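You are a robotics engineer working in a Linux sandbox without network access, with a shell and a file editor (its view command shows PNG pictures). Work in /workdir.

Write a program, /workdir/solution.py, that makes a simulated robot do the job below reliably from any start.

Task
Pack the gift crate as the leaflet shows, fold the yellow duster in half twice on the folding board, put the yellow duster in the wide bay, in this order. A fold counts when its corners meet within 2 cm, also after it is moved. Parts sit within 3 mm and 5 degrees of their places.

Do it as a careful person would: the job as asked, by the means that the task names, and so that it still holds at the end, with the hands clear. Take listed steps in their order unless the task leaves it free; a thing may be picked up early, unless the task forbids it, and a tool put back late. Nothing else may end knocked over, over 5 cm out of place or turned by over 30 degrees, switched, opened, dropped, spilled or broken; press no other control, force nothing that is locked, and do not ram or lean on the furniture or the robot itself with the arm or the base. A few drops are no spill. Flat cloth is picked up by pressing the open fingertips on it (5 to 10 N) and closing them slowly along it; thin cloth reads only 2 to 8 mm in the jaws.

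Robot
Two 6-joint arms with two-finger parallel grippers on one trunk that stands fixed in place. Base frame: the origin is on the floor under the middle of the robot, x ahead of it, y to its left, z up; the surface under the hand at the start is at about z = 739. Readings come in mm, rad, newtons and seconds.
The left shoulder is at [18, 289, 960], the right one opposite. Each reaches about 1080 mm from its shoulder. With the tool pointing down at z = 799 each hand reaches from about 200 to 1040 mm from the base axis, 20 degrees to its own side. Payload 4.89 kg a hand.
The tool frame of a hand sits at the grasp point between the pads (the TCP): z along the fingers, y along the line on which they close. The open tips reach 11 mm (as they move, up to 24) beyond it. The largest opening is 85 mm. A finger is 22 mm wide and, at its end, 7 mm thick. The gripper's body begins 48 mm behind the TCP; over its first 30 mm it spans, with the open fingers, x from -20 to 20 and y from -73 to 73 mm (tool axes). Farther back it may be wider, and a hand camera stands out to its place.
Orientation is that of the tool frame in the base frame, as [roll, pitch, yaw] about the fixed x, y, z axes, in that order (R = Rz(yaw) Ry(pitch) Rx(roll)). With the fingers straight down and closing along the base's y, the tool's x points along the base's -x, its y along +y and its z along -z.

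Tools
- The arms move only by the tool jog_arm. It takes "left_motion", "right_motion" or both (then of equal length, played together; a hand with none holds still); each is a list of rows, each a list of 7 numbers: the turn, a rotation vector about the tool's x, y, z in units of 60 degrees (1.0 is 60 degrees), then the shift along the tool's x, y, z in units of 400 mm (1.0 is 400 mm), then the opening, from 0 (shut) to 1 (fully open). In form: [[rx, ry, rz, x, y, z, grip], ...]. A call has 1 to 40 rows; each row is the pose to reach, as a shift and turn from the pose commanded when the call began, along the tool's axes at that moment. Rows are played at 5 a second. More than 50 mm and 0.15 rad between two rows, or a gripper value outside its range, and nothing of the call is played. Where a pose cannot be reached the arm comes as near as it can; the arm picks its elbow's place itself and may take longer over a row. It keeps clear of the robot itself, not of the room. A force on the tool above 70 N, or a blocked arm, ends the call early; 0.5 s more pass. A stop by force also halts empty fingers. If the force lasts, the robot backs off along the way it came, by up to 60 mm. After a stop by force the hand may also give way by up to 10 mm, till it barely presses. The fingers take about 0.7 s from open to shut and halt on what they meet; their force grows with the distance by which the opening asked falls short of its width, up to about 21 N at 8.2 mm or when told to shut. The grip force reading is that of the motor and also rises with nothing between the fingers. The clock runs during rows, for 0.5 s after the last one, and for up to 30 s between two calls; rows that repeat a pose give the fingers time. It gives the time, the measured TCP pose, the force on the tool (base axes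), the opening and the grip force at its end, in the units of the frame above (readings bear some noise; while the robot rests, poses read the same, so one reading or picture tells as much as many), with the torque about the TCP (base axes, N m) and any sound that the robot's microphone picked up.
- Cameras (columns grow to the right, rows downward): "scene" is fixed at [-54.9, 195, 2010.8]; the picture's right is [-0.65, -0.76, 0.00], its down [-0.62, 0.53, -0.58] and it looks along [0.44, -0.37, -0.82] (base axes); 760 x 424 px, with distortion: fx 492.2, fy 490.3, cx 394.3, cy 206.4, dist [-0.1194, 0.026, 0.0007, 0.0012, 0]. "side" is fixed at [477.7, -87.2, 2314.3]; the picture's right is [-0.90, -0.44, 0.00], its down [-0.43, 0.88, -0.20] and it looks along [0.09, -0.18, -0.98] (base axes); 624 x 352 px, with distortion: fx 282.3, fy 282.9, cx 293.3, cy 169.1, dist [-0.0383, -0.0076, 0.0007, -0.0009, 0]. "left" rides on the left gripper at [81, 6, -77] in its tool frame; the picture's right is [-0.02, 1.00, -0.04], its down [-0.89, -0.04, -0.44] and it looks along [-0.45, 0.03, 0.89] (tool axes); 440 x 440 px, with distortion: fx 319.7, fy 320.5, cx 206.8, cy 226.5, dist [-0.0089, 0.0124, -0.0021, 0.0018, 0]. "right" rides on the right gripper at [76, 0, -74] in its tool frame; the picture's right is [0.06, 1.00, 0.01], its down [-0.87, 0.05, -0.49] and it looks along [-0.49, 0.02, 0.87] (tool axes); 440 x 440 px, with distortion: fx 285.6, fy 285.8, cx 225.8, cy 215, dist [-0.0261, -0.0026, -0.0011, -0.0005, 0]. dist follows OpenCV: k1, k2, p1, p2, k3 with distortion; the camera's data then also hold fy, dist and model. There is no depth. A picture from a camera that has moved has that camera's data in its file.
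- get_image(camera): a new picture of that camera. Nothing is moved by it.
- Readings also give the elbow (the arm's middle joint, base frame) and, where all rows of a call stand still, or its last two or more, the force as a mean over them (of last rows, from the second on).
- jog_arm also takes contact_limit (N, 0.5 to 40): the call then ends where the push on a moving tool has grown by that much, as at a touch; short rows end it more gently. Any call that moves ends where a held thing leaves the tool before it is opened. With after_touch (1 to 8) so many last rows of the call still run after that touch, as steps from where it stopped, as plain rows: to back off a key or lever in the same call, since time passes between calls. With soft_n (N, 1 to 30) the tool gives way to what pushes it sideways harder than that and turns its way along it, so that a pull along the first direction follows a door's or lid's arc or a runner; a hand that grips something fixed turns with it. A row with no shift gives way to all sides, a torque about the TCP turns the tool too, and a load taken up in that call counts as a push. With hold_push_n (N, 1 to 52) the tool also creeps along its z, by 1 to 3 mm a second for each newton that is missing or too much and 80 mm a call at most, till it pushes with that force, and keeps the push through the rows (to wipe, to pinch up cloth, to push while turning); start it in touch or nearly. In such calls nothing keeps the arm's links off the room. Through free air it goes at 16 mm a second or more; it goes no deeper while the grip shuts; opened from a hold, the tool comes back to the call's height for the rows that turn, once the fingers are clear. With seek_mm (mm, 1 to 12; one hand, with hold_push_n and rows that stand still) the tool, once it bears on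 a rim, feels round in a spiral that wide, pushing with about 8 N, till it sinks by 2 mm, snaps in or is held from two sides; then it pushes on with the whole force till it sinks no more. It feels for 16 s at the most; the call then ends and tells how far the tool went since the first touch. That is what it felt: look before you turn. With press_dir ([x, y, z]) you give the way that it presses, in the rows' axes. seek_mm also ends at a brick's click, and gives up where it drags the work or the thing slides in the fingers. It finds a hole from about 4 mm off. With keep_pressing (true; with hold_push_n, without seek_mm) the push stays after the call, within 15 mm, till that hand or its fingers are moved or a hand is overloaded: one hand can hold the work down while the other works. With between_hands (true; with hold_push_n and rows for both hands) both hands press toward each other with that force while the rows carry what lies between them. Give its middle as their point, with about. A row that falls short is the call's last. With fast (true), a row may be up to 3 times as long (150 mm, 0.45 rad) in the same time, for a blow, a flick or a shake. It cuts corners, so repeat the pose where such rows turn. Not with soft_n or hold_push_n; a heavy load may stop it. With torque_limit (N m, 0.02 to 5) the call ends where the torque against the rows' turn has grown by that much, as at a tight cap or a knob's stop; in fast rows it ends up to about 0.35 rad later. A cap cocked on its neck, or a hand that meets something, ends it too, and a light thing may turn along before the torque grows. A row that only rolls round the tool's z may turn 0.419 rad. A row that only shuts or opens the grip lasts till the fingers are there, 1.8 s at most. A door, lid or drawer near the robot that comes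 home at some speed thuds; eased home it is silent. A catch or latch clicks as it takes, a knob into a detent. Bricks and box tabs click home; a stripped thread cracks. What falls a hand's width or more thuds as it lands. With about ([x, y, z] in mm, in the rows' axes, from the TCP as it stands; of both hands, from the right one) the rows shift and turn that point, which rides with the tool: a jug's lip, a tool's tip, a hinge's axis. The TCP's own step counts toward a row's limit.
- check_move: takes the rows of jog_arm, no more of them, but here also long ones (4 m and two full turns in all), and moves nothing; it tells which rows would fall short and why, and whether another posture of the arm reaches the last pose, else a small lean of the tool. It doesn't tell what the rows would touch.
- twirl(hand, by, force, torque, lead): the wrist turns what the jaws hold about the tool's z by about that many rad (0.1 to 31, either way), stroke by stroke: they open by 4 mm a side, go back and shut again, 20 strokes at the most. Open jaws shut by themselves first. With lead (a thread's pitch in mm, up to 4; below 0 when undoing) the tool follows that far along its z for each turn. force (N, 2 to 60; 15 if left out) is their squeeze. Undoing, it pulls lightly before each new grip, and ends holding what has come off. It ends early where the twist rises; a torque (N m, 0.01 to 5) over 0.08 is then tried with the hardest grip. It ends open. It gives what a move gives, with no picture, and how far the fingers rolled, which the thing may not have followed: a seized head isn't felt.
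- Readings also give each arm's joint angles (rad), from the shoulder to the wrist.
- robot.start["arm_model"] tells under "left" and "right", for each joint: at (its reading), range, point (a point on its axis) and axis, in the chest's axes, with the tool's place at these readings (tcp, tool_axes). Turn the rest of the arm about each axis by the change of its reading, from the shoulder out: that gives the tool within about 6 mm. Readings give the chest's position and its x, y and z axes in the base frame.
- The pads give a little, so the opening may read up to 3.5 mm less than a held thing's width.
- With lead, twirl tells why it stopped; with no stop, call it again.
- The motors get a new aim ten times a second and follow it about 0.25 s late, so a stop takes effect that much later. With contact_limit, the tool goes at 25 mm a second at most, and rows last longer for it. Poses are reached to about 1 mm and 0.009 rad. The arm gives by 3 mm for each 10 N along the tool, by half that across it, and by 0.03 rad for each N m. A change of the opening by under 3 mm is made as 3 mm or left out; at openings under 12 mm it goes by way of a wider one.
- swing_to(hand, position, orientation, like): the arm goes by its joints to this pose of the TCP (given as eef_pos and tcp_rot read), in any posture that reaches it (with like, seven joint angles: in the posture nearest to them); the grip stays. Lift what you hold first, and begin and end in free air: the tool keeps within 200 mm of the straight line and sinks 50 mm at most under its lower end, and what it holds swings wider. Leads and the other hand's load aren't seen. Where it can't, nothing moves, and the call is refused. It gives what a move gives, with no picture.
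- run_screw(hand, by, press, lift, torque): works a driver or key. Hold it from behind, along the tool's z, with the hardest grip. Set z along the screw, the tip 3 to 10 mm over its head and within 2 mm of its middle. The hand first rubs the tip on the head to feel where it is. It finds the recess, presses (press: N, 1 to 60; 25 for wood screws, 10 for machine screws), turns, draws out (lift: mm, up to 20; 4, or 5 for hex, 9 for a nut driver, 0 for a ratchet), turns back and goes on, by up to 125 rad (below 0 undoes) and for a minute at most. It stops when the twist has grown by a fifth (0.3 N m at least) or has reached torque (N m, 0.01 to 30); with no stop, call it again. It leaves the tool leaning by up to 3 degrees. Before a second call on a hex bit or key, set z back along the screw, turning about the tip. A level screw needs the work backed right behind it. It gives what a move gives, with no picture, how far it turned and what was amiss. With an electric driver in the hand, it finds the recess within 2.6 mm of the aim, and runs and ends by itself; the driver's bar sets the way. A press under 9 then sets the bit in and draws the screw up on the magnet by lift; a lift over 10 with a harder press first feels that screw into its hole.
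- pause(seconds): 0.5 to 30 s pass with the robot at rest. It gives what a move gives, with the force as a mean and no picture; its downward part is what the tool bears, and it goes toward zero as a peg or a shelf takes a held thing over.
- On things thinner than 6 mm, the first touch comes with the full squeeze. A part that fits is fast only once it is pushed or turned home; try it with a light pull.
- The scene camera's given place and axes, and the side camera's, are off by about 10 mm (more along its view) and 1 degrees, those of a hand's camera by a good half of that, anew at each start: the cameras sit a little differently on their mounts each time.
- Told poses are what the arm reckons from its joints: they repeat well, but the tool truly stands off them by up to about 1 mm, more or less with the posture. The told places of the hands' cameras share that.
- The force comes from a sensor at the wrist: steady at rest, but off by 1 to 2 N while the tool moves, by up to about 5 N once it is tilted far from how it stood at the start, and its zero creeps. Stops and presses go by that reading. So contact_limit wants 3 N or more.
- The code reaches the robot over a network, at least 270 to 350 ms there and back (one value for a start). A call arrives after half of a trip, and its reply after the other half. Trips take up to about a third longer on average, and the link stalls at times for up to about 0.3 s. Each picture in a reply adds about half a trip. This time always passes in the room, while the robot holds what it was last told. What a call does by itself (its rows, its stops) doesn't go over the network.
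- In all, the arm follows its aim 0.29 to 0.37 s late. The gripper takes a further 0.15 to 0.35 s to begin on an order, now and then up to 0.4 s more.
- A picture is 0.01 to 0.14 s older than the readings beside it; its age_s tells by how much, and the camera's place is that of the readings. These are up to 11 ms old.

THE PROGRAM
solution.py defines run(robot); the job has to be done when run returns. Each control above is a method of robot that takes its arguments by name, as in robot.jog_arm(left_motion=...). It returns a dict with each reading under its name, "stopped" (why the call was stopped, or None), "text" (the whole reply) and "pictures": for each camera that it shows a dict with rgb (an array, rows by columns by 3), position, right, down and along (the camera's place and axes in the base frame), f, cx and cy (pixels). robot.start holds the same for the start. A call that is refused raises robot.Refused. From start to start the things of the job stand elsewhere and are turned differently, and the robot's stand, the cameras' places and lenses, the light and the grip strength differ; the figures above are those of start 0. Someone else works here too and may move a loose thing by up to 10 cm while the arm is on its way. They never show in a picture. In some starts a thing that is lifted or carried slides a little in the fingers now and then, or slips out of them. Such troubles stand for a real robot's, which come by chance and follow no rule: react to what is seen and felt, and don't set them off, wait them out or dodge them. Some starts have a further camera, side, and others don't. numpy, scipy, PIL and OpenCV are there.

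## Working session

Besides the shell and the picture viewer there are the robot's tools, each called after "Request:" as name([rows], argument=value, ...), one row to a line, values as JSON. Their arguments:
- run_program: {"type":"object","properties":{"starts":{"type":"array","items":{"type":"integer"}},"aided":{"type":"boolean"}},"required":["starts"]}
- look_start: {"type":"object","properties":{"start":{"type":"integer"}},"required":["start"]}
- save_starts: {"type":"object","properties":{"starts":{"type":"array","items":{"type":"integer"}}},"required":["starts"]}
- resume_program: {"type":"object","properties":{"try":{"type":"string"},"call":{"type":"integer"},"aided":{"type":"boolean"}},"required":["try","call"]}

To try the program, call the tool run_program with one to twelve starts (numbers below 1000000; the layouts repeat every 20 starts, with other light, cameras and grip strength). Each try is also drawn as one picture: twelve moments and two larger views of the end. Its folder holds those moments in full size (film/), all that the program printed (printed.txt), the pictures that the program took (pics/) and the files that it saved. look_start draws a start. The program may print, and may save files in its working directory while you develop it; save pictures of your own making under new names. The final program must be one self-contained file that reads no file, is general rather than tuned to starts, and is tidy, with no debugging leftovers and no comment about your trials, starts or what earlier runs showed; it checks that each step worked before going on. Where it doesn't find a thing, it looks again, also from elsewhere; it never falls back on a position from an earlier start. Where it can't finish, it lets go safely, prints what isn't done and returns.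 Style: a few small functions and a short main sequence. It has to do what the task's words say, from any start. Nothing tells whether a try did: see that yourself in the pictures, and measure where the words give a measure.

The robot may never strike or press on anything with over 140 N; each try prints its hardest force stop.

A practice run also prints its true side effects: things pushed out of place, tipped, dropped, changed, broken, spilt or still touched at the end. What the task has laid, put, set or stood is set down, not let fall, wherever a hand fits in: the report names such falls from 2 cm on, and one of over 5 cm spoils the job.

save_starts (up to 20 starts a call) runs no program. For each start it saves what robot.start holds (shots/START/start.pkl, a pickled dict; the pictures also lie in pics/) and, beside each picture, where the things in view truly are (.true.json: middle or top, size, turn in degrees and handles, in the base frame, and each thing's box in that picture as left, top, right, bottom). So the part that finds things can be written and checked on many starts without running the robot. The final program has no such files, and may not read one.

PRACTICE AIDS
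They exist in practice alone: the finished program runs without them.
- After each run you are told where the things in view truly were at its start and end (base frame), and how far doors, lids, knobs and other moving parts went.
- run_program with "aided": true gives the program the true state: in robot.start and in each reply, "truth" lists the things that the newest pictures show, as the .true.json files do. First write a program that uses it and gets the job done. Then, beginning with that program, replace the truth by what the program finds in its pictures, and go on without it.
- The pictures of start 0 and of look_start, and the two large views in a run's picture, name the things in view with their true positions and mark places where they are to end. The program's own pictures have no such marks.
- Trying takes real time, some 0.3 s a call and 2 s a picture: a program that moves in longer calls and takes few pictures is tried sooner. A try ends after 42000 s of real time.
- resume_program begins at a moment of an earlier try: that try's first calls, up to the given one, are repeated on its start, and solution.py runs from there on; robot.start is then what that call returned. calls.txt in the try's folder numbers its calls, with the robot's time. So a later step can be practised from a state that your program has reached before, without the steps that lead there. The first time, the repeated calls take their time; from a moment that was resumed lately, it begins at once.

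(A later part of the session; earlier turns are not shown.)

```bash
cd /workdir && cat src/g_clothsee.py src/h_cloth.py src/i_fold.py; sed -n 70,110p debug.py
```

```text
# ---------------------------------------------------------------- seeing the duster

DUSTER = 262.0  # about the length of its sides
FIRM_HALF = BOARD_HALF - 13  # a fingertip chatters on the board's very edge


def toward(degrees):
    return heading(degrees * DEG)[:2]


def table_front(picture, table):
    """The x of the table's front edge: the first line on the way out from the board."""
    xs = np.arange(-175, -250, -0.5)
    tone, clear = picture.sample(table(sheet(xs, np.arange(-150, 200))))
    step = np.median(np.abs(np.gradient(cv2.blur(tone, (15, 1)), axis=0)).sum(-1) * clear, axis=1)
    first = (step > 0.3 * step.max()).argmax()
    return xs[first + step[first:first + 8].argmax()]


def yellowness(picture, points):
    """At a grid of points: 1 where the picture shows the duster's colour, -1 where another, 0 where it has no view."""
    tone, clear = picture.sample(points)
    red, blue = np.moveaxis(chroma(cv2.GaussianBlur(tone, (0, 0), 1) - picture.owner.grey), -1, 0)
    return np.where((red > 0.02) & (blue < -0.25), 1, -1) * clear


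class Cloth:
    """The duster's outline from above, in table axes, with the tightest box round it and its corners."""

    def __init__(self, picture, table, hidden=()):
        points = sheet(np.arange(-280, 280), np.arange(-260, 340), BOARD_TOP + 3)
        yellow = yellowness(picture, table(points)) > 0
        for box in hidden:
            yellow &= ~box.hides(table(points), picture.pose.p)
        labels, count = ndimage.label(ndimage.binary_opening(yellow, iterations=2))
        on_board = np.abs(points[..., :2]).max(-1) < BOARD_HALF
        sizes = ndimage.sum(on_board, labels, np.arange(1, count + 1))
        if not count or sizes.max() < 1000:
            raise Failed("the duster is not to be seen on the folding board")
        self.mask = ndimage.binary_fill_holes(labels == 1 + sizes.argmax())
        self.points, self.depth = points[..., :2], ndimage.distance_transform_edt(self.mask)
        self.area, self.centre = self.mask.sum(), self.points[self.mask].mean(0)
        trace = max(cv2.findContours(np.uint8(self.mask), cv2.RETR_EXTERNAL, cv2.CHAIN_APPROX_NONE)[0], key=len)
        self.outline = ndimage.gaussian_filter1d(self.points[trace[:, 0, 1], trace[:, 0, 0]], 2, axis=0, mode="wrap")
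        middle, size, angle = cv2.minAreaRect(np.float32(self.outline))
        self.middle, self.yaw = np.array(middle), 10 + wrap(angle - 10, 90)
        self.size = np.roll(size, round((angle - self.yaw) / 90))
        self.fill = self.area / self.size.prod()
        self.corners = np.array([self.tip(self.yaw + angle) for angle in (45, 135, 225, 315)])
        self.sides = np.linalg.norm(self.corners - np.roll(self.corners, -1, 0), axis=1)
        self.bulge = self.area / max(cv2.contourArea(np.float32(self.corners)), 1)

    def tip(self, direction):
        """The point that juts out most that way."""
        jut = self.outline - (np.roll(self.outline, 20, 0) + np.roll(self.outline, -20, 0)) / 2
        return self.outline[((self.outline + 1.5 * jut) @ toward(direction)).argmax()]

    def along_edge(self, corner, distance, direction):
        """Of the outline's points at this distance from a corner, the one that lies farthest that way."""
        miss = np.abs(np.linalg.norm(self.outline - corner, axis=1) - distance)
        return self.outline[(self.outline @ toward(direction) - 20 * miss).argmax()]

    def extent(self, place, direction):
        """How far the outline lies out that way, on the line through the place."""
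        aside = np.abs((self.outline - place) @ toward(direction + 90))
        return (self.outline[aside < aside.min() + 5] @ toward(direction)).max()

    def far_corner(self, side):
        """Where the far edge meets the left one (side 1) or the right one (-1), were the corner not curled."""
        corner = self.corners[0 if side > 0 else 3]
        return np.array([self.extent(corner - [0, 15 * side], 0), side * self.extent(corner - [15, 0], 90 * side)])

    def drift(self, picture, table, side):
        """How far along x a new picture shows the far edge to have shifted on that side."""
        edge = [[self.extent([0, y], 0), y, BOARD_TOP + 2] for y in self.far_corner(side)[1] - side * np.arange(20, 110)]
        shifts = np.arange(-30, 31)
        seen = yellowness(picture, table(sheet(shifts, [0]) + edge))
        return shifts[np.cumsum(seen[:, seen.all(0)][:, :30].sum(1) - 0.1 * np.sign(shifts)).argmax()]

    def foothold(self, target, yaw=0, bite=0, margin=9):
        """The place nearest to the target where both fingertips stand well on the cloth and on the board."""
        firm = (self.depth >= margin) & (np.abs(self.points).max(-1) < FIRM_HALF)
        finger = np.round(toward(yaw + 90) * bite / 2).astype(int)
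        places = self.points[firm & np.roll(firm, finger, (0, 1)) & np.roll(firm, -finger, (0, 1))]
        if not len(places):
            raise Failed("the duster offers the fingertips no place on the board")
        return places[np.linalg.norm(places - target, axis=1).argmin()]

    def midline(self, direction):
        """The ends of the line that halves the cloth and runs about that way."""
        middles = (self.corners + np.roll(self.corners, -1, 0)) / 2
        first = (unit(middles - np.roll(middles, 2, 0)) @ toward(direction)).argmax()
        return middles[first], middles[first - 2]


# ---------------------------------------------------------------- handling cloth

def see_duster(bench, place=(0, 0)):
    bench.park(bench.right)
    bench.left.move(bench.left.pose, opening=FULL_OPENING)
    return Cloth(bench.view(bench.left, [*place, 0], 400, 0, 0), bench.table, [bench.crate.bulk()])


def over_board(bench, place, height=0, yaw=0):
    """An upright frame this high over the folding board; the place and the yaw, in degrees, are in table axes."""
    return bench.table @ level([*place, BOARD_TOP + height], yaw * DEG)


def fingertips(pitch):
    """The tool's pose with its shut fingertips standing on the origin, tipped forward by so many degrees."""
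    pose = tool([0, 0, 0], 0, pitch * DEG)
    return pose + -pose.R @ [np.clip(pitch / 2, -8, 8), 0, tip_reach(0)]


def steady_pitch(bench, places):
    """An upright hand chatters when it presses close to its own shoulder, so there it leans away from it."""
    farthest = np.linalg.norm(np.array(places) - bench.table.local(bench.left.base)[:2], axis=1).max()
    return np.interp(farthest, [680, 870], [-33, 0])


def tip_load(arm):
    """The upward force on the fingertips, and by how much the one on the tool's +y side bears more than the other."""
    torque = arm.torque - np.cross(arm.pose.R[:, 2] * tip_reach(arm.opening), arm.force)
    return np.array([arm.force[2], torque @ np.cross(arm.pose.R[:, 1], UP) / (arm.opening / 2 + 4)])


def press(grips, push):
    """Set the fingertips down and load them evenly, to about this many newtons a hand."""
    move({arm: [pose + 8 * UP] * 4 for arm, pose in grips.items()}, step=20)
    free = {arm: tip_load(arm) for arm in grips}
    goals = {arm: pose + UP * (tip_reach(arm.opening) - tip_reach(0) + 1 - 0.25 * push) for arm, pose in grips.items()}
    for _ in range(8):
        move({arm: [pose] * 4 for arm, pose in goals.items()}, step=5)
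        lack = {arm: ([push, 0] + free[arm] - tip_load(arm)) * [1, arm.opening > 20] for arm in grips}
        if all((np.abs(v) < [1.5 + 0.12 * push, 1 + 0.15 * push]).all() for v in lack.values()):
            break
        for arm, (force, lean) in lack.items():
            tip = arm.pose([0, 0, tip_reach(arm.opening)])
            roll = turn(np.cross(arm.pose.R[:, 1], UP) * np.clip(-0.022 * lean / push, -0.03, 0.03))
            goals[arm] = Pose(tip, roll) @ (arm.pose + -tip) + -UP * np.clip(0.33 * force, -4, 5)
    note("  load", _, *[(tip_load(arm) - free[arm]).round() for arm in grips])


def insist(goals, opening=None, step=12):
    """A move that goes on when a fold of the cloth drops off the fingers."""
    for _ in range(3):
        stopped = move(goals, opening, step)
        if not stopped or "left the tool" not in stopped:
            return


def approach(bench, arm, pose, opening):
    way = bench.route(arm, arm.pose, pose, 115 if bench.parked(arm) else 30)
    if way is None or arm.move(*way, opening=opening, step=BRISK + 0.01):
        raise Failed(f"the {arm.name} hand does not get to the duster")


def within_reach(arm, pose):
    """The pose, leant about its fingertips toward the arm's shoulder or away from it, as far as is needed."""
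    tip = pose([0, 0, tip_reach(0)])
    axis = unit(np.cross(tip - arm.base, UP)) * np.sign(np.linalg.norm(tip - arm.base) - 600)
    for angle in np.arange(0, 56) * DEG:
        leant = Pose(tip, turn(axis * angle)) @ (pose + -tip)
        if arm.reaches(leant) and arm.posture(leant)[1] > 200:
            return leant
    raise Failed(f"the work lies out of the {arm.name} hand's reach")


# ---------------------------------------------------------------- spreading the duster

def slide(bench, stages, opening, push):
    """Press the left fingertips on the cloth and slide it through stages of place and yaw."""
    arm, hand = bench.left, fingertips(steady_pitch(bench, [place for place, _ in stages]))
    start, *way = (over_board(bench, place, 0, yaw) @ hand for place, yaw in stages)
    approach(bench, arm, start + 38 * UP, opening)
    press({arm: start}, push)
    sunk = arm.pose.p - start.p
    for pose in way:
        insist({arm: [pose + sunk]})
    insist({arm: [arm.pose + 40 * UP]}, step=20)
    return see_duster(bench, np.multiply(stages[-1][0], [0.45, 0.35]) - [25, 0])


def pull(bench, cloth, place, *way, twist=0):
    """Draw the cloth along a way by a place on its edge; press further in if it does not follow."""
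    yaws = np.linspace(-twist / 2, twist / 2, 1 + len(way))
    for margin in (12, 20, 28):
        start, before = cloth.foothold(place, margin=margin), cloth
        cloth = slide(bench, list(zip((start, *way), yaws)), 0, 6)
        if np.linalg.norm(cloth.centre - before.centre) > 0.15 * np.linalg.norm(way[-1] - start) - 10:
            break
    return cloth


def draw_out(bench, cloth):
    """Pull the heap by its left side toward the front, so that this edge trails out straight."""
    near_half = cloth.outline[cloth.outline[:, 0] < cloth.centre[0] + 10]
    cloth = pull(bench, cloth, near_half[(near_half @ toward(92)).argmax()], [-FIRM_HALF, 135])
    return pull(bench, cloth, cloth.along_edge(cloth.tip(135), 70, 60), [-FIRM_HALF, 140])


def quarter_turn(bench, cloth):
    """Bring the left edge round to the far side and pull it straight."""
    cloth = pull(bench, cloth, cloth.along_edge(cloth.tip(135), 175, 70), [100, 120], [135, 60], [125, -70])
    return pull(bench, cloth, cloth.tip(70), [125, 138])


def dangle(bench, cloth, y):
    """Hold the far side and pay the rest out over the table's edge, where it falls open; then draw it back."""
    corner = cloth.tip(50)
    along = unit(cloth.along_edge(corner, 170, -20) - corner)
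    yaw = bearing(along) / DEG + 90
    place = cloth.foothold(corner + 132 * along - 48 * toward(yaw), yaw, 88)
    return slide(bench, [(place, yaw), ([0, y], 0), ([-FIRM_HALF, y], -2), ([-60, y], -2), ([45, y], 0)], 80, 14)


def is_flat(cloth):
    return cloth.sides.min() > 0.935 * max(*cloth.sides, DUSTER) and cloth.bulge < 1.09


def spread(bench, cloth, y):
    if cloth.area < 45000:
        cloth = draw_out(bench, cloth)
    for turned in (True, False, True, False, True, True, False):
        cloth = dangle(bench, quarter_turn(bench, cloth) if turned else cloth, np.clip(y, 5, 35))
        note("ROUND", *gaps())
        if is_flat(cloth):
            break
    return dangle(bench, cloth, y) if abs(cloth.centre[1] - y) > 22 else cloth


# ---------------------------------------------------------------- folding the duster

WIDE, THIN = 72, 1.1  # the jaws' opening as they go round the edge, and the least with cloth between them
LEANS = {"left": (30, 45, 55), "right": (0, 15, 30, 45)}
RISE, FALL = ((0.2, 48, 20), (0.5, 92, 20)), ((0.58, 84, -15), (0.8, 50, -30), (1, 16, -30))
TRAILING = 62  # how far the carried packet's far end lies behind the jaws
# The jaws' way into the bay: x and y in its axes, height and slant.
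OVER_WALL = ((0, 110, 64, 35), (6, 82, 63, 35), (10, 55, 62, 35), (9, 8, 46, 35), (5, -22, 29, 25), (3, -38, 17, 5))
TRUNK = Box(Pose([0, 0, 0]), [-300, -530, 700], [180, 530, 820])

# Where the jaws shut, out from the table's edge and up from the board, and how deep they dive before.
Bite = namedtuple("Bite", "out height depth")
PACKET_BITE = Bite(-15, 29, 22)  # lifted till it lies along the pads, lest they shift its layers
# The side of a corner (1 is left), how far from it the jaws take the edge, and how far off the mark they aim.
Corner = namedtuple("Corner", "side inset aim")


def hem_bite(overhang):
    return Bite(*np.clip([0.4 * overhang - 1, 0.4 * overhang - 8, overhang + 7], [4, -4, 28], [12, 4, 38]))


class Hold:
    """A hand that takes an edge of the cloth by its faces at this y.

    It slants back from the table and leans out to its own side; at the table's edge it is turned that way
    by the skew in place of so much of the lean, which keeps its wrist higher. The angles are in degrees.
    """

    def __init__(self, bench, arm, y, bite, lean, skew, slant):
        self.bench, self.arm, self.bite, self.lean, self.skew, self.slant = bench, arm, bite, lean, skew, slant
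        self.place, self.last_slant = np.array([bench.front - bite.out, y]), slant

    def pose(self, place, height, slant, opening=0, yaw=0, skew=0):
        """With the near fingertip at the place."""
        side, corner = self.arm.side, [np.clip(-self.lean / 2, -9, 9), 0, tip_reach(opening)]
        frame = over_board(self.bench, place, height, yaw - side * skew) @ Pose([0, 0, 0], turn([0, -slant * DEG, 0]))
        return frame @ tool([opening / 2, 0, 0], side * 90 * DEG, (skew - self.lean) * DEG) @ Pose(corner).inverse()

    def scoop(self, opening=WIDE):
        """The way down in front of the table, up under the hanging edge, and on to where the jaws shut."""
        slant, last, front, (x, y), (_, top, depth) = self.slant, self.last_slant, self.bench.front, self.place, self.bite
        stops = ((30, 20, 25), (28, -depth, slant - 10 * (slant > 40)), (4 + max(48 - slant, 0) / 5, -5 - depth, slant),
                 (4.5, -20, slant), (max(front - x, 4), min(top - 6, 2), (slant + last) / 2), (front - x, top, last))
        return [self.pose([front - out, y], height, slant, opening, 0, self.skew) for out, height, slant in stops]

    def level_out(self):
        """End the scoop with the pads as near to level as there is room for."""
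        while self.last_slant < 72 and self.room(self.scoop(0)[-1], 0) > 6:
            self.last_slant += 1

    def raised(self):
        """Holding the edge up, out of the other arm's way."""
        return self.pose(self.place + [12, 0], max(self.bite.height, 14), 0)
< truncated lines 287-304 >
...elf, place, height, slant):
        """The first slant, from this one up, at which the hand gets to the place."""
        return next((s for s in range(slant, 50, 5) if self.room(self.pose(place, height, s), 16) > -5), 99)

    def strain(self):
        """How awkward it is to take the edge and lay it on the far one."""
        room = min(self.room(pose, WIDE) for pose in self.stops())
        if room < -8:
            return np.inf
        return (self.lowest_slant(self.place + [245, 0], 14, -30) + 1.5 * (56 - self.slant) + self.skew / 5
                + abs(self.lean - 30) / 5 + 3 * max(20 - room, 0))


def holds_at(bench, arm, y, bite=hem_bite(17), leans=None, slants=(56, 48, 40)):
    return [Hold(bench, arm, y, bite, lean, skew, slant) for lean in leans or LEANS[arm.name]
            for skew in range(0, min(lean, 30) + 1, 15) for slant in slants]


def best_place(bench, offsets, ys):
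    """Where along the table's edge these hands, at their offsets from it, fold most easily, and the strain there."""
    strains = [sum(min(map(Hold.strain, holds_at(bench, arm, y + off))) for arm, off in offsets.items()) for y in ys]
    return min(zip(ndimage.maximum_filter1d(strains, 3) + np.abs(np.subtract(ys, 15)) / 3, ys))


def reach_out(bench, holds):
    """Bring the hand to the table's edge for the easiest of these holds that the arm can manage, if any."""
    for hold in sorted(holds, key=Hold.strain):
        arm, stops = hold.arm, hold.stops()
        way = hold.strain() < np.inf and bench.route(arm, arm.pose, stops[0], 115)
        if way and arm.can_follow(way + stops):
            arm.move(*way, opening=WIDE, step=BRISK + 0.01)
            note("hold", arm.name, round(hold.place[1]), hold.lean, hold.skew, hold.slant, round(hold.strain()))
            return hold
        note("refused", arm.name, round(hold.place[1]), hold.lean, hold.skew, hold.slant, round(min(hold.room(p, WIDE) for p in stops)), way and len(way), way and STATE.get('cm'))
    return None


def offer(bench, cloth, edge, yaw, goal, opening):
    """Push the cloth out of this yaw till a point of its edge is at the goal's x and its middle at the goal's y."""
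    ahead = 6 - FIRM_HALF - goal[0] + (edge - cloth.centre) @ toward(yaw)
    grip = cloth.foothold(cloth.centre + ahead * toward(yaw), yaw, opening + 8)
    x = goal[0] + (grip - edge) @ toward(yaw)
    return slide(bench, [(grip, yaw), ([(grip[0] + x) / 2, goal[1]], 0), ([x, goal[1]], 0)], opening, 12)


def near_corner(bench, cloth, side):
    """Where the overhanging corner on that side would lie if it did not droop, judged by the far edge."""
    return np.array([cloth.far_corner(side)[0] - bench.duster, side * cloth.extent([bench.front + 10, 0], 90 * side)])


def near_edge(bench, cloth, corner):
    """The point of the near edge that is to be taken by this corner."""
    if cloth.outline[:, 0].min() < bench.front:
        return near_corner(bench, cloth, corner.side) - [3, corner.side * corner.inset]
    return cloth.along_edge(cloth.corners[1 if corner.side > 0 else 2], corner.inset, 180 + 45 * corner.side)


def lengthwise(cloth):
    """The direction of the once-folded cloth, in degrees."""
    return bearing(np.subtract(*cloth.midline(-20))) / DEG


def present(bench, cloth, corners, overhang, y):
    """Push the cloth square to the table's edge at this y, till these corners jut out so far."""
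    for _ in range(2):
        edge = np.array([near_edge(bench, cloth, corner) for corner in corners])
        yaw = bearing(edge[1] - edge[0]) / DEG - 90 if len(edge) > 1 else lengthwise(cloth)
        cloth = offer(bench, cloth, edge.mean(0), yaw, [bench.front - overhang - 6, y], 72)
        excess = np.array([bench.front - overhang - near_corner(bench, cloth, corner.side)[0] for corner in corners])
        note("over", (overhang + excess).round(), *gaps())
        if np.abs(excess).max() < 8:
            break
    return cloth


def shut(hold, widths):
    for width in widths:
        insist({hold.arm: [hold.scoop(width)[-1]]}, width, step=5)


def take_edge(hold):
    """Scoop the edge up and shut the jaws on it. Tells whether they hold it."""
    if hold.arm.move(*hold.scoop()[1:], step=12):
        return False
    shut(hold, (54, 36, 18, 0))
    note("took", hold.arm.width, *gaps()); hold.arm.look()
    return hold.arm.width > THIN


def flatten_hem(hold):
    """A hem that stands on end between the pads would slip out: draw it flat."""
    if hold.arm.width > 7:
        shut(hold, [22])
        hold.place[0] -= 8
        shut(hold, (22, 0))
        note("ON END", hold.arm.width)
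    return THIN < hold.arm.width < 7


def put_back(bench, holds):
    note("PUT BACK")
    for hold in reversed(holds):
        insist({hold.arm: [hold.raised(), hold.scoop(0)[-1]]}, step=10)
        insist({hold.arm: [hold.scoop(18)[-1]]}, 18)
        insist({hold.arm: [hold.scoop(18)[0], bench.aloft(hold.scoop(18)[0], 60)]})
        bench.park(hold.arm)


def take_corners(bench, cloth, corners):
    """Each arm takes the near edge by its corner. Returns the holds with their corners, or None."""
    holds = {}
    bench.park(bench.other(next(iter(corners))))
    for arm, corner in corners.items():
        x, y = near_corner(bench, cloth, corner.side)
        hold = reach_out(bench, holds_at(bench, arm, y - corner.side * corner.inset, hem_bite(bench.front - x)))
        if hold:
            holds[hold] = corner
        if not (hold and take_edge(hold) and flatten_hem(hold)):
            put_back(bench, holds)
            return None
        insist({arm: [hold.raised()]}, step=8)
    return holds


def swing(bench, goals, stages, step=10):
    """Take the held edge through stages of its share of the way, height and slant. Tells whether it is still held."""
    for share, height, slant in stages:
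        poses = {}
        for hold, goal in goals.items():
            place = hold.place + share * (goal - hold.place)
            poses[hold.arm] = [hold.pose(place, height, min(hold.lowest_slant(place, height, slant), 48))]
        insist(poses, step=step)
        note("p", share, [hold.arm.width for hold in goals], *gaps())
        if min(hold.arm.width for hold in goals) < THIN:
            return False
    return True


def landing(bench, cloth, hold, corner, picture=None):
    """Where the jaws must come down for their corner to meet the far one; the picture shows what has shifted."""
    drift = cloth.drift(picture, bench.table, corner.side) if picture else 0
    near, far = near_corner(bench, cloth, corner.side), cloth.far_corner(corner.side)
    return far + [2 * drift, (far - near)[1] / 4] + corner.aim - (hold.place - near) * [1, -1]


def turn_over(bench, cloth, holds):
    """Carry the held edge over like a page, so that the lower half stays put, and let go. Tells whether it held."""
    if not swing(bench, {hold: landing(bench, cloth, hold, corner) for hold, corner in holds.items()}, RISE):
        return False
    goals = {hold: landing(bench, cloth, hold, corner, hold.arm.look()) for hold, corner in holds.items()}
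    if not swing(bench, goals, FALL):
        return False
    insist({hold.arm: [hold.arm.pose] for hold in goals}, 16)
    return swing(bench, goals, ((1.09, 22, -30), (1.05, 70, 0)), step=7)


def fold(bench, cloth, y, corners, overhang=17):
    """Lay the near edge on the far one, each arm by its corner. Tells whether that worked; if not, it is laid back."""
    cloth = present(bench, cloth, corners.values(), overhang, y)
    holds = take_corners(bench, cloth, corners)
    if holds and not turn_over(bench, cloth, holds):
        insist({hold.arm: [hold.pose(hold.place + [x, 0], x, 20) for x in (100, 50)] for hold in holds})
        put_back(bench, holds)
        return False
    return bool(holds)


def pat(bench, cloth, corners, layers):
    """Lay curled corners flat with the fingertips, coming down on them from the inside."""
    arm = bench.left
    for corner in corners:
        outward = cloth.yaw + 45 + 90 * corner
        start, end = (over_board(bench, cloth.corners[corner] - (7 + rise) * toward(outward), layers - 0.5 + rise,
                                 wrap(outward + 90, 180)) @ fingertips(0) for rise in (36, 0))
        approach(bench, arm, within_reach(arm, start), 0)
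        insist({arm: [within_reach(arm, pose) for pose in (end, end, end, end + 40 * UP)]}, step=7)
        note("pat", *gaps())
    return see_duster(bench, [-50, cloth.centre[1]])


def first_fold(bench, y):
    """Spread the duster and fold it with both hands; each new try brings another of its edges to the front."""
    corners = {bench.right: Corner(-1, 34, (-7, -3)), bench.left: Corner(1, 34, (-11, 2))}
    for shift in (0, 0, 18, -18, 9):
        cloth = spread(bench, see_duster(bench), y + shift)
        note("FLAT", is_flat(cloth), bench.front, y)
        bench.duster = np.sqrt(cloth.area) - 2
        if fold(bench, cloth, y + shift, corners):
            return pat(bench, see_duster(bench, [-50, y]), (3, 0), 2)
        dangle(bench, see_duster(bench), y)
    raise Failed("the duster's edge does not stay in the jaws")


def turn_strip(bench, cloth, y):
    """Pull the once-folded cloth round by its ends till it lies along x with its open side on the left."""
    if cloth.size[1] > cloth.size[0]:
        cloth = pull(bench, cloth, cloth.midline(-80)[0], [60, cloth.centre[1] - 95], [135, y / 2 - 30], twist=40)
    note("turn", *gaps())
    for x in (-140, 135, -140, 135, -140):
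        end = cloth.midline(160 if x < 0 else -20)[0]
        cloth = pull(bench, cloth, end, [x, y] + (end - [x, y]) * [0.5, 0.15], [x, y], twist=-lengthwise(cloth))
        note("turn", *gaps())
        if x < 0 and all(abs(end[1] - y) < 26 for end in cloth.midline(0)):
            break
    return cloth


def second_fold(bench, cloth):
    plans = [(best_place(bench, {arm: 11}, range(-70, 91, 10)), arm) for arm in bench.arms[::-1]]
    plans.sort(key=lambda plan: plan[0])
    for ((_, y), arm), overhang in zip([plans[0], plans[0], plans[1], plans[0]], (17, 13, 17, 21)):
        note("fold2", arm.name, y)
        if fold(bench, turn_strip(bench, cloth, y), y, {arm: Corner(1, 54, (-3, -2))}, overhang):
            return pat(bench, see_duster(bench, [-50, y]), (0,), 4)
        cloth = see_duster(bench, [-50, y])
        cloth = pull(bench, cloth, cloth.midline(0)[0], [135, y])
    raise Failed("the duster's edge does not stay in the jaws")


def take_packet(bench, cloth, y):
    """The right hand takes the folded duster by its last fold, at this y. Returns the hold, or None."""
    cloth = offer(bench, cloth, cloth.midline(180)[0], cloth.yaw, [bench.front - 26, y], 36)
    bench.park(bench.left)
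    good, steep = (holds_at(bench, bench.right, cloth.middle[1] + 2, PACKET_BITE, (0, 15, 25), slants)
                   for slants in ((56, 48, 40), (36,)))
    hold = reach_out(bench, good) or reach_out(bench, steep)
    if hold:
        hold.level_out()
        if take_edge(hold):
            return hold
        put_back(bench, [hold])
    return None


def trail(hold, bay):
    """A way for the hand round the packet's far end and over the crate's wall, on which the packet is only pulled."""
    tail = hold.place + [TRAILING, 0]
    stops = [(bay([x, y, 0])[:2], height, slant) for x, y, height, slant in OVER_WALL]
    yaws = np.linspace(0, bearing(tail - stops[0][0]) / DEG, 7)
    way = [hold.pose(tail - TRAILING * toward(yaw), 64, 32, 0, yaw) for yaw in yaws]
    for place, height, slant in stops:
        yaw = bearing(tail - place) / DEG
        way.append(hold.pose(place, height, slant, 0, yaw))
        tail = place + TRAILING * toward(yaw)
    return way


def put_away(bench, cloth):
    """Trail the packet into the wide bay; on its way out the hand wipes the held edge down."""
    hold = take_packet(bench, cloth, -72) or take_packet(bench, see_duster(bench, [-80, -40]), -84)
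    if not hold:
        raise Failed("the folded duster does not stay in the jaws")
    arm, bay = hold.arm, bench.table.inverse() @ bench.crate.bay()
    for pose in trail(hold, bay):
        insist({arm: [within_reach(arm, pose)]}, step=10)
        note("c", hold.arm.width, *gaps())
    watch()
    insist({arm: [arm.pose]}, 18)
    insist({arm: [arm.pose + bench.crate.bay().R @ [0, -18, 42]]}, step=5)
    arm.move(bench.aloft(arm.pose, 115))
    arm.move(arm.pose, opening=FULL_OPENING)
    return bench.view(arm, bay.p, 300, 60, 0)
    note('snap',corners().round().astype(int).tolist(),[a.width for a in arms])
def watch():
    b=STATE['bench']
    for a in STATE.get('eye',()): a.look()
def eye(b,target=(-60,-100,30),dist=480,yaw=55,slant=60):
    R=b.right; p=R.viewpoint(b.table(target),dist,b.table.yaw+yaw*DEG,slant*DEG); p=b.aloft(p,110)
    R.move(*b.route(R,R.pose,p,130),opening=85,step=BRISK+.01); STATE['eye']=1
def gaps():
    c=corners(); return [int(np.linalg.norm(c[i]-c[j])) for i,j in((0,1),(2,3),(1,2),(3,0),(0,2),(1,3))],c.round().astype(int).tolist()
def legs(t,arms):
    b=STATE['bench']; c=corners(); out=[]
    for a in arms:
        p=b.table.local(a.pose([0,0,24])); d=np.linalg.norm(c-p,axis=1); i=sorted(np.argsort(d)[:4//len(arms)]); out+=[a.name[0],{int(k):int(round(d[k])) for k in i},a.width,'F',int(a.force[2])]
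    note(t,*out,*([c.round().astype(int).tolist()] if 'hang' in t else []))
_see=see_duster
def see_duster(b,*a):
    c=_see(b,*a); note('  see',true('duster')[0]['lies_open'],c.size.round(),round(c.bulge,3),round(c.yaw),c.sides.round().astype(int)); return c
def _truth():
    b=STATE['bench']; r=max((a.reply for a in b.arms),key=lambda r:r['t']); l=LOG['looks'][-1]
    return (l['truth'] if l['t']>=r['t'] else r.get('truth')) or []
def _near(part,p):
    T=[t for t in _truth() if {'long divider':'long pale','short divider':'short dark'}.get(part.name,part.name) in t['name']]
    return min(T,key=lambda t:np.linalg.norm(t['centre']-p)) if T else None
def _off(part,F):
    h=(part.RIM if isinstance(part,Crate) else part.height)*part.scale/2; t=_near(part,F([0,0,h]))
    if not t: return 'unseen'
    return '(%.1f %.1f %.1f y%.0f t%d)'%(*(F.local(t['centre'])-[0,0,h]),wrap(t['yaw']-F.yaw/DEG,90)*(not isinstance(part,Round)),t['tilt'])
def err(part): return _off(part,part.pose)
def inhand(part,arm,grip): return _off(part,arm.pose@grip.inverse())
def seat_err(part):
    b=STATE['bench']; t=_near(b.crate,b.crate.pose.p)
    return _off(part,seat_of(b,part)+np.r_[t['centre'][:2]-b.crate.pose.p[:2],0]) if t else 'no crate'
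def guarded(f):
    def run(robot):
        try: f(robot)
        except Exception:
            import traceback; note("CRASH",[(f.name,f.lineno) for f in traceback.extract_tb(_sys.exc_info()[2])][1:],repr(_sys.exc_info()[1]))
    return run
def _cf(self,poses):
    rows=self.rows(poses,[self.opening]*len(poses)); t=self.robot.check_move(**{self.name+"_motion":rows[-40:]})["text"]; STATE['cm']=t[:260].replace('\n',' '); return "fall short" not in t
Arm.can_follow=_cf
```

```bash
cd /workdir && sed -n 52,75p src/i_fold.py; for s in 128 129; do echo == $s; sed -n '/PACKED/,$p' runs/076_start$s/notes.txt | grep -vE "  load|refused" | cut -c1-200 | tail -42; done
```

```text
    def raised(self):
        """Holding the edge up, out of the other arm's way."""
        return self.pose(self.place + [12, 0], max(self.bite.height, 14), 0)

    def stops(self):
        return self.scoop() + [self.scoop(0)[-1], self.raised()]

    def room(self, pose, opening):
        """The margin that the arm has to the trunk, the other shoulder, the table and the things on it."""
        arm, bench, other = self.arm, self.bench, self.bench.other(self.arm)
        if not arm.reaches(pose):
            return -99
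        spheres, hand, shoulder = arm.spheres(pose), pose(hand_points(opening)), other.shoulder(other.rest)
        things = [box for thing in bench.others(None) for box in thing.solids()]
        table = Box(bench.table, [bench.front, -700, -60], [500, 900, 0])
        return min(arm.posture(pose)[1] - 155, TRUNK.distance(spheres).min() - 22,
                   cdist(spheres, shoulder).min() - 125, cdist(hand, shoulder).min() - 80,
                   min(box.distance(spheres).min() for box in things + [table]) - 65,
                   min(box.distance(hand).min() for box in things) - 10)

    def lowest_slant(self, place, height, slant):
        """The first slant, from this one up, at which the hand gets to the place."""
        return next((s for s in range(slant, 50, 5) if self.room(self.pose(place, height, s), 16) > -5), 99)
== 128
1115   see 0.63 [208. 254.] 0.914 -14 [182 189 135 249]
1115 ROUND [257, 176, 139, 255, 273, 290] [[233, 118, 1], [103, -105, 6], [-5, -17, 6], [-18, 159, 6]]
1138   see 0.66 [193. 268.] 0.929 14 [ 64 269 189 233]
1154   see 0.8 [247. 232.] 1.044 26 [285  49 238 217]
1176 !! left stopped in row 2 (left hand): the held thing left the tool; the commanded pose is now the measured one [ 0.2  0.2 -3. ] insist slide
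1181   see 0.92 [220. 252.] 0.807 8 [143 244 122 239]
1181 ROUND [259, 260, 225, 261, 350, 359] [[130, -70, 6], [-128, -93, 6], [-158, 130, 6], [96, 189, 1]]
1198 !! left stopped in row 3 (left hand): the held thing left the tool; the commanded pose is now the measured one [-73.76 -18.64   0.7 ] insist slide
1209   see 0.97 [ 93. 248.] 1.235 -2 [ 48 243  53 238]
1209 ROUND [259, 264, 247, 261, 365, 365] [[87, -82, 6], [-172, -65, 2], [-165, 183, 1], [99, 179, 5]]
1235   see 0.97 [234. 259.] 0.824 35 [102 274 153 248]
1255   see 0.65 [253. 244.] 0.88 35 [241 171 159 231]
1280 !! left stopped in row 2 (left hand): the held thing left the tool; the commanded pose is now the measured one [ 0.4  0.  -3.8] insist slide
1284   see 0.75 [317. 193.] 1.04 7 [269 158 209 141]
1284 ROUND [244, 261, 149, 264, 347, 291] [[257, 14, 1], [16, -31, 6], [-84, 80, 6], [121, 241, 2]]
1308   see 0.58 [242. 221.] 0.978 14 [126 204 224 185]
1329   see 0.97 [253. 254.] 0.816 30 [147 247 222 230]
1353 !! left stopped in row 2 (left hand): the held thing left the tool; the commanded pose is now the measured one [ 0.4  0.5 -2.9] insist slide
1358   see 0.96 [125. 261.] 0.802 6 [102 252  54 235]
1358 ROUND [260, 259, 247, 261, 366, 361] [[171, -94, 1], [-89, -108, 6], [-111, 139, 6], [147, 166, 7]]
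1382 !! left stopped in row 2 (left hand): the held thing left the tool; the commanded pose is now the measured one [ 0.  -0.3 -2.8] insist slide
1386   see 0.98 [114. 247.] 0.835 2 [ 43 240 107 234]
1386 ROUND [263, 262, 253, 262, 370, 365] [[105, -79, 6], [-159, -79, 6], [-166, 174, 1], [96, 183, 1]]
1386 FLAT False -204.5 40
1402 !! left stopped in row 2 (left hand): the held thing left the tool; the commanded pose is now the measured one [-0.2 -0.1 -1.3] insist slide
1406   see 0.96 [260. 260.] 0.87 0 [161 258 196 155]
1406 over [-80. -72.] [257, 260, 254, 256, 368, 358] [[35, -77, 6], [-222, -71, -13], [-226, 183, -12], [34, 180, 4]]
1422 !! left stopped in row 4 (left hand): the held thing left the tool; the commanded pose is now the measured one [ 9.1  1.8 -1. ] insist slide
1429   see 0.78 [191. 242.] 0.86 0 [133 244 149 196]
1429 over [-26. -68.] [209, 207, 255, 257, 333, 327] [[-12, -75, 6], [-210, -74, -63], [-212, 181, -70], [-17, 183, 1]]
1440 hold right -44 30 30 40 35
1451 took 0.0 [210, 207, 255, 257, 333, 327] [[-12, -75, 6], [-211, -74, -63], [-212, 181, -70], [-17, 183, 1]]
1451 PUT BACK
1471   see 0.78 [185. 259.] 0.976 -1 [127 254 145 152]
1494 !! left stopped in row 2 (left hand): the held thing left the tool; the commanded pose is now the measured one [ 0.5  0.2 -3.2] insist slide
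1499   see 0.97 [131. 230.] 1.302 -9 [ 83 232   8 217]
1503   see 0.97 [141. 263.] 0.873 10 [ 87 249  93 192]
1523   see 0.74 [252. 241.] 0.891 22 [154 255 236 174]
1541   see 0.67 [244. 227.] 0.883 31 [132 252 219 171]
1567   see 0.9 [251. 261.] 0.771 -15 [244 290  75 222]
1586   see 0.94 [161. 244.] 1.038 -27 [151 238  62 223]
1586 CRASH [('run', 2251), ('fold_duster', 2104), ('first_fold', 2013), ('spread', 1752), ('dangle', 1740), ('foothold', 1613)] Failed('the duster offers the fingertips no place on the board')
== 129
1032 PACKED
1036   see 0.38 [230. 173.] 1.238 6 [177 170 221  74]
1045   see 0.38 [235. 172.] 1.243 10 [176 170 223  74]
1063   see 0.57 [262. 224.] 1.164 8 [242 215 252  92]
1080   see 0.71 [265. 226.] 1.112 13 [250 214 252 167]
1102   see 0.53 [191. 271.] 1.123 42 [189 233 133 200]
1120   see 0.71 [227. 274.] 1.099 29 [220 244 170 247]
1140 !! left stopped in row 9 (left hand): the held thing left the tool; the commanded pose is now the measured one [-19.59  -4.74   1.1 ] insist slide
1146   see 0.9 [270. 273.] 1.051 4 [257 257 247 255]
1146 ROUND [243, 251, 252, 252, 364, 342] [[113, -89, 5], [-130, -96, 13], [-158, 155, 5], [93, 163, 6]]
1146 FLAT True -204.5 50
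1158 !! left stopped in row 4 (left hand): the held thing left the tool; the commanded pose is now the measured one [12.58 -2.08 -0.7 ] insist slide
1166   see 0.81 [237. 280.] 1.003 -4 [229 274 227 251]
1166 over [21.  7.] [231, 226, 252, 248, 347, 331] [[26, -95, 5], [-204, -67, 0], [-182, 184, 0], [42, 153, 6]]
1182 !! left stopped in row 18 (left hand): the held thing left the tool; the commanded pose is now the measured one [ 28.24 -21.41  -3.8 ] insist slide
1192 CRASH [('run', 2251), ('fold_duster', 2104), ('first_fold', 2016), ('fold', 1987), ('present', 1896), ('offer', 1871), ('slide', 1708), ('see_duster', 2194), ('see_duster', 1628), ('__init__', 15
```

```bash
cd /workdir && cat t_by.py; python3 t_by.py 0.8 4 '076_start128:see_duster:0,t1209,t1358,t1406' '076_start129:see_duster:t1120,t1146,t1166,-1'
```

```text
# python3 t_by.py SCALE COLS run:func:i,j ...
from dev import *
exec(use('a_','b_','c_'))
ims=[]
for a in sys.argv[3:]:
    pat,fn,idx=a.split(':')
    for d in sorted(glob.glob('runs/'+pat)):
        L=[(p,l) for p,l in looks(globals(),d) if not fn or fn in l['by']]
        for i in idx.split(','):
            p,l=min(L,key=lambda v:abs(v[1]['t']-float(i[1:]))) if i[0]=='t' else L[int(i)]
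            im=p.rgb.copy(); cv2.putText(im,f'{d.split("start")[1]} t{l["t"]:.0f} {l["arm"][0]}',(2,22),0,.8,(0,255,255),2); ims.append(im)
sc=float(sys.argv[1]); save('v/a.png',cv2.resize(tile(ims,int(sys.argv[2])),None,fx=sc,fy=sc,interpolation=cv2.INTER_AREA))
```

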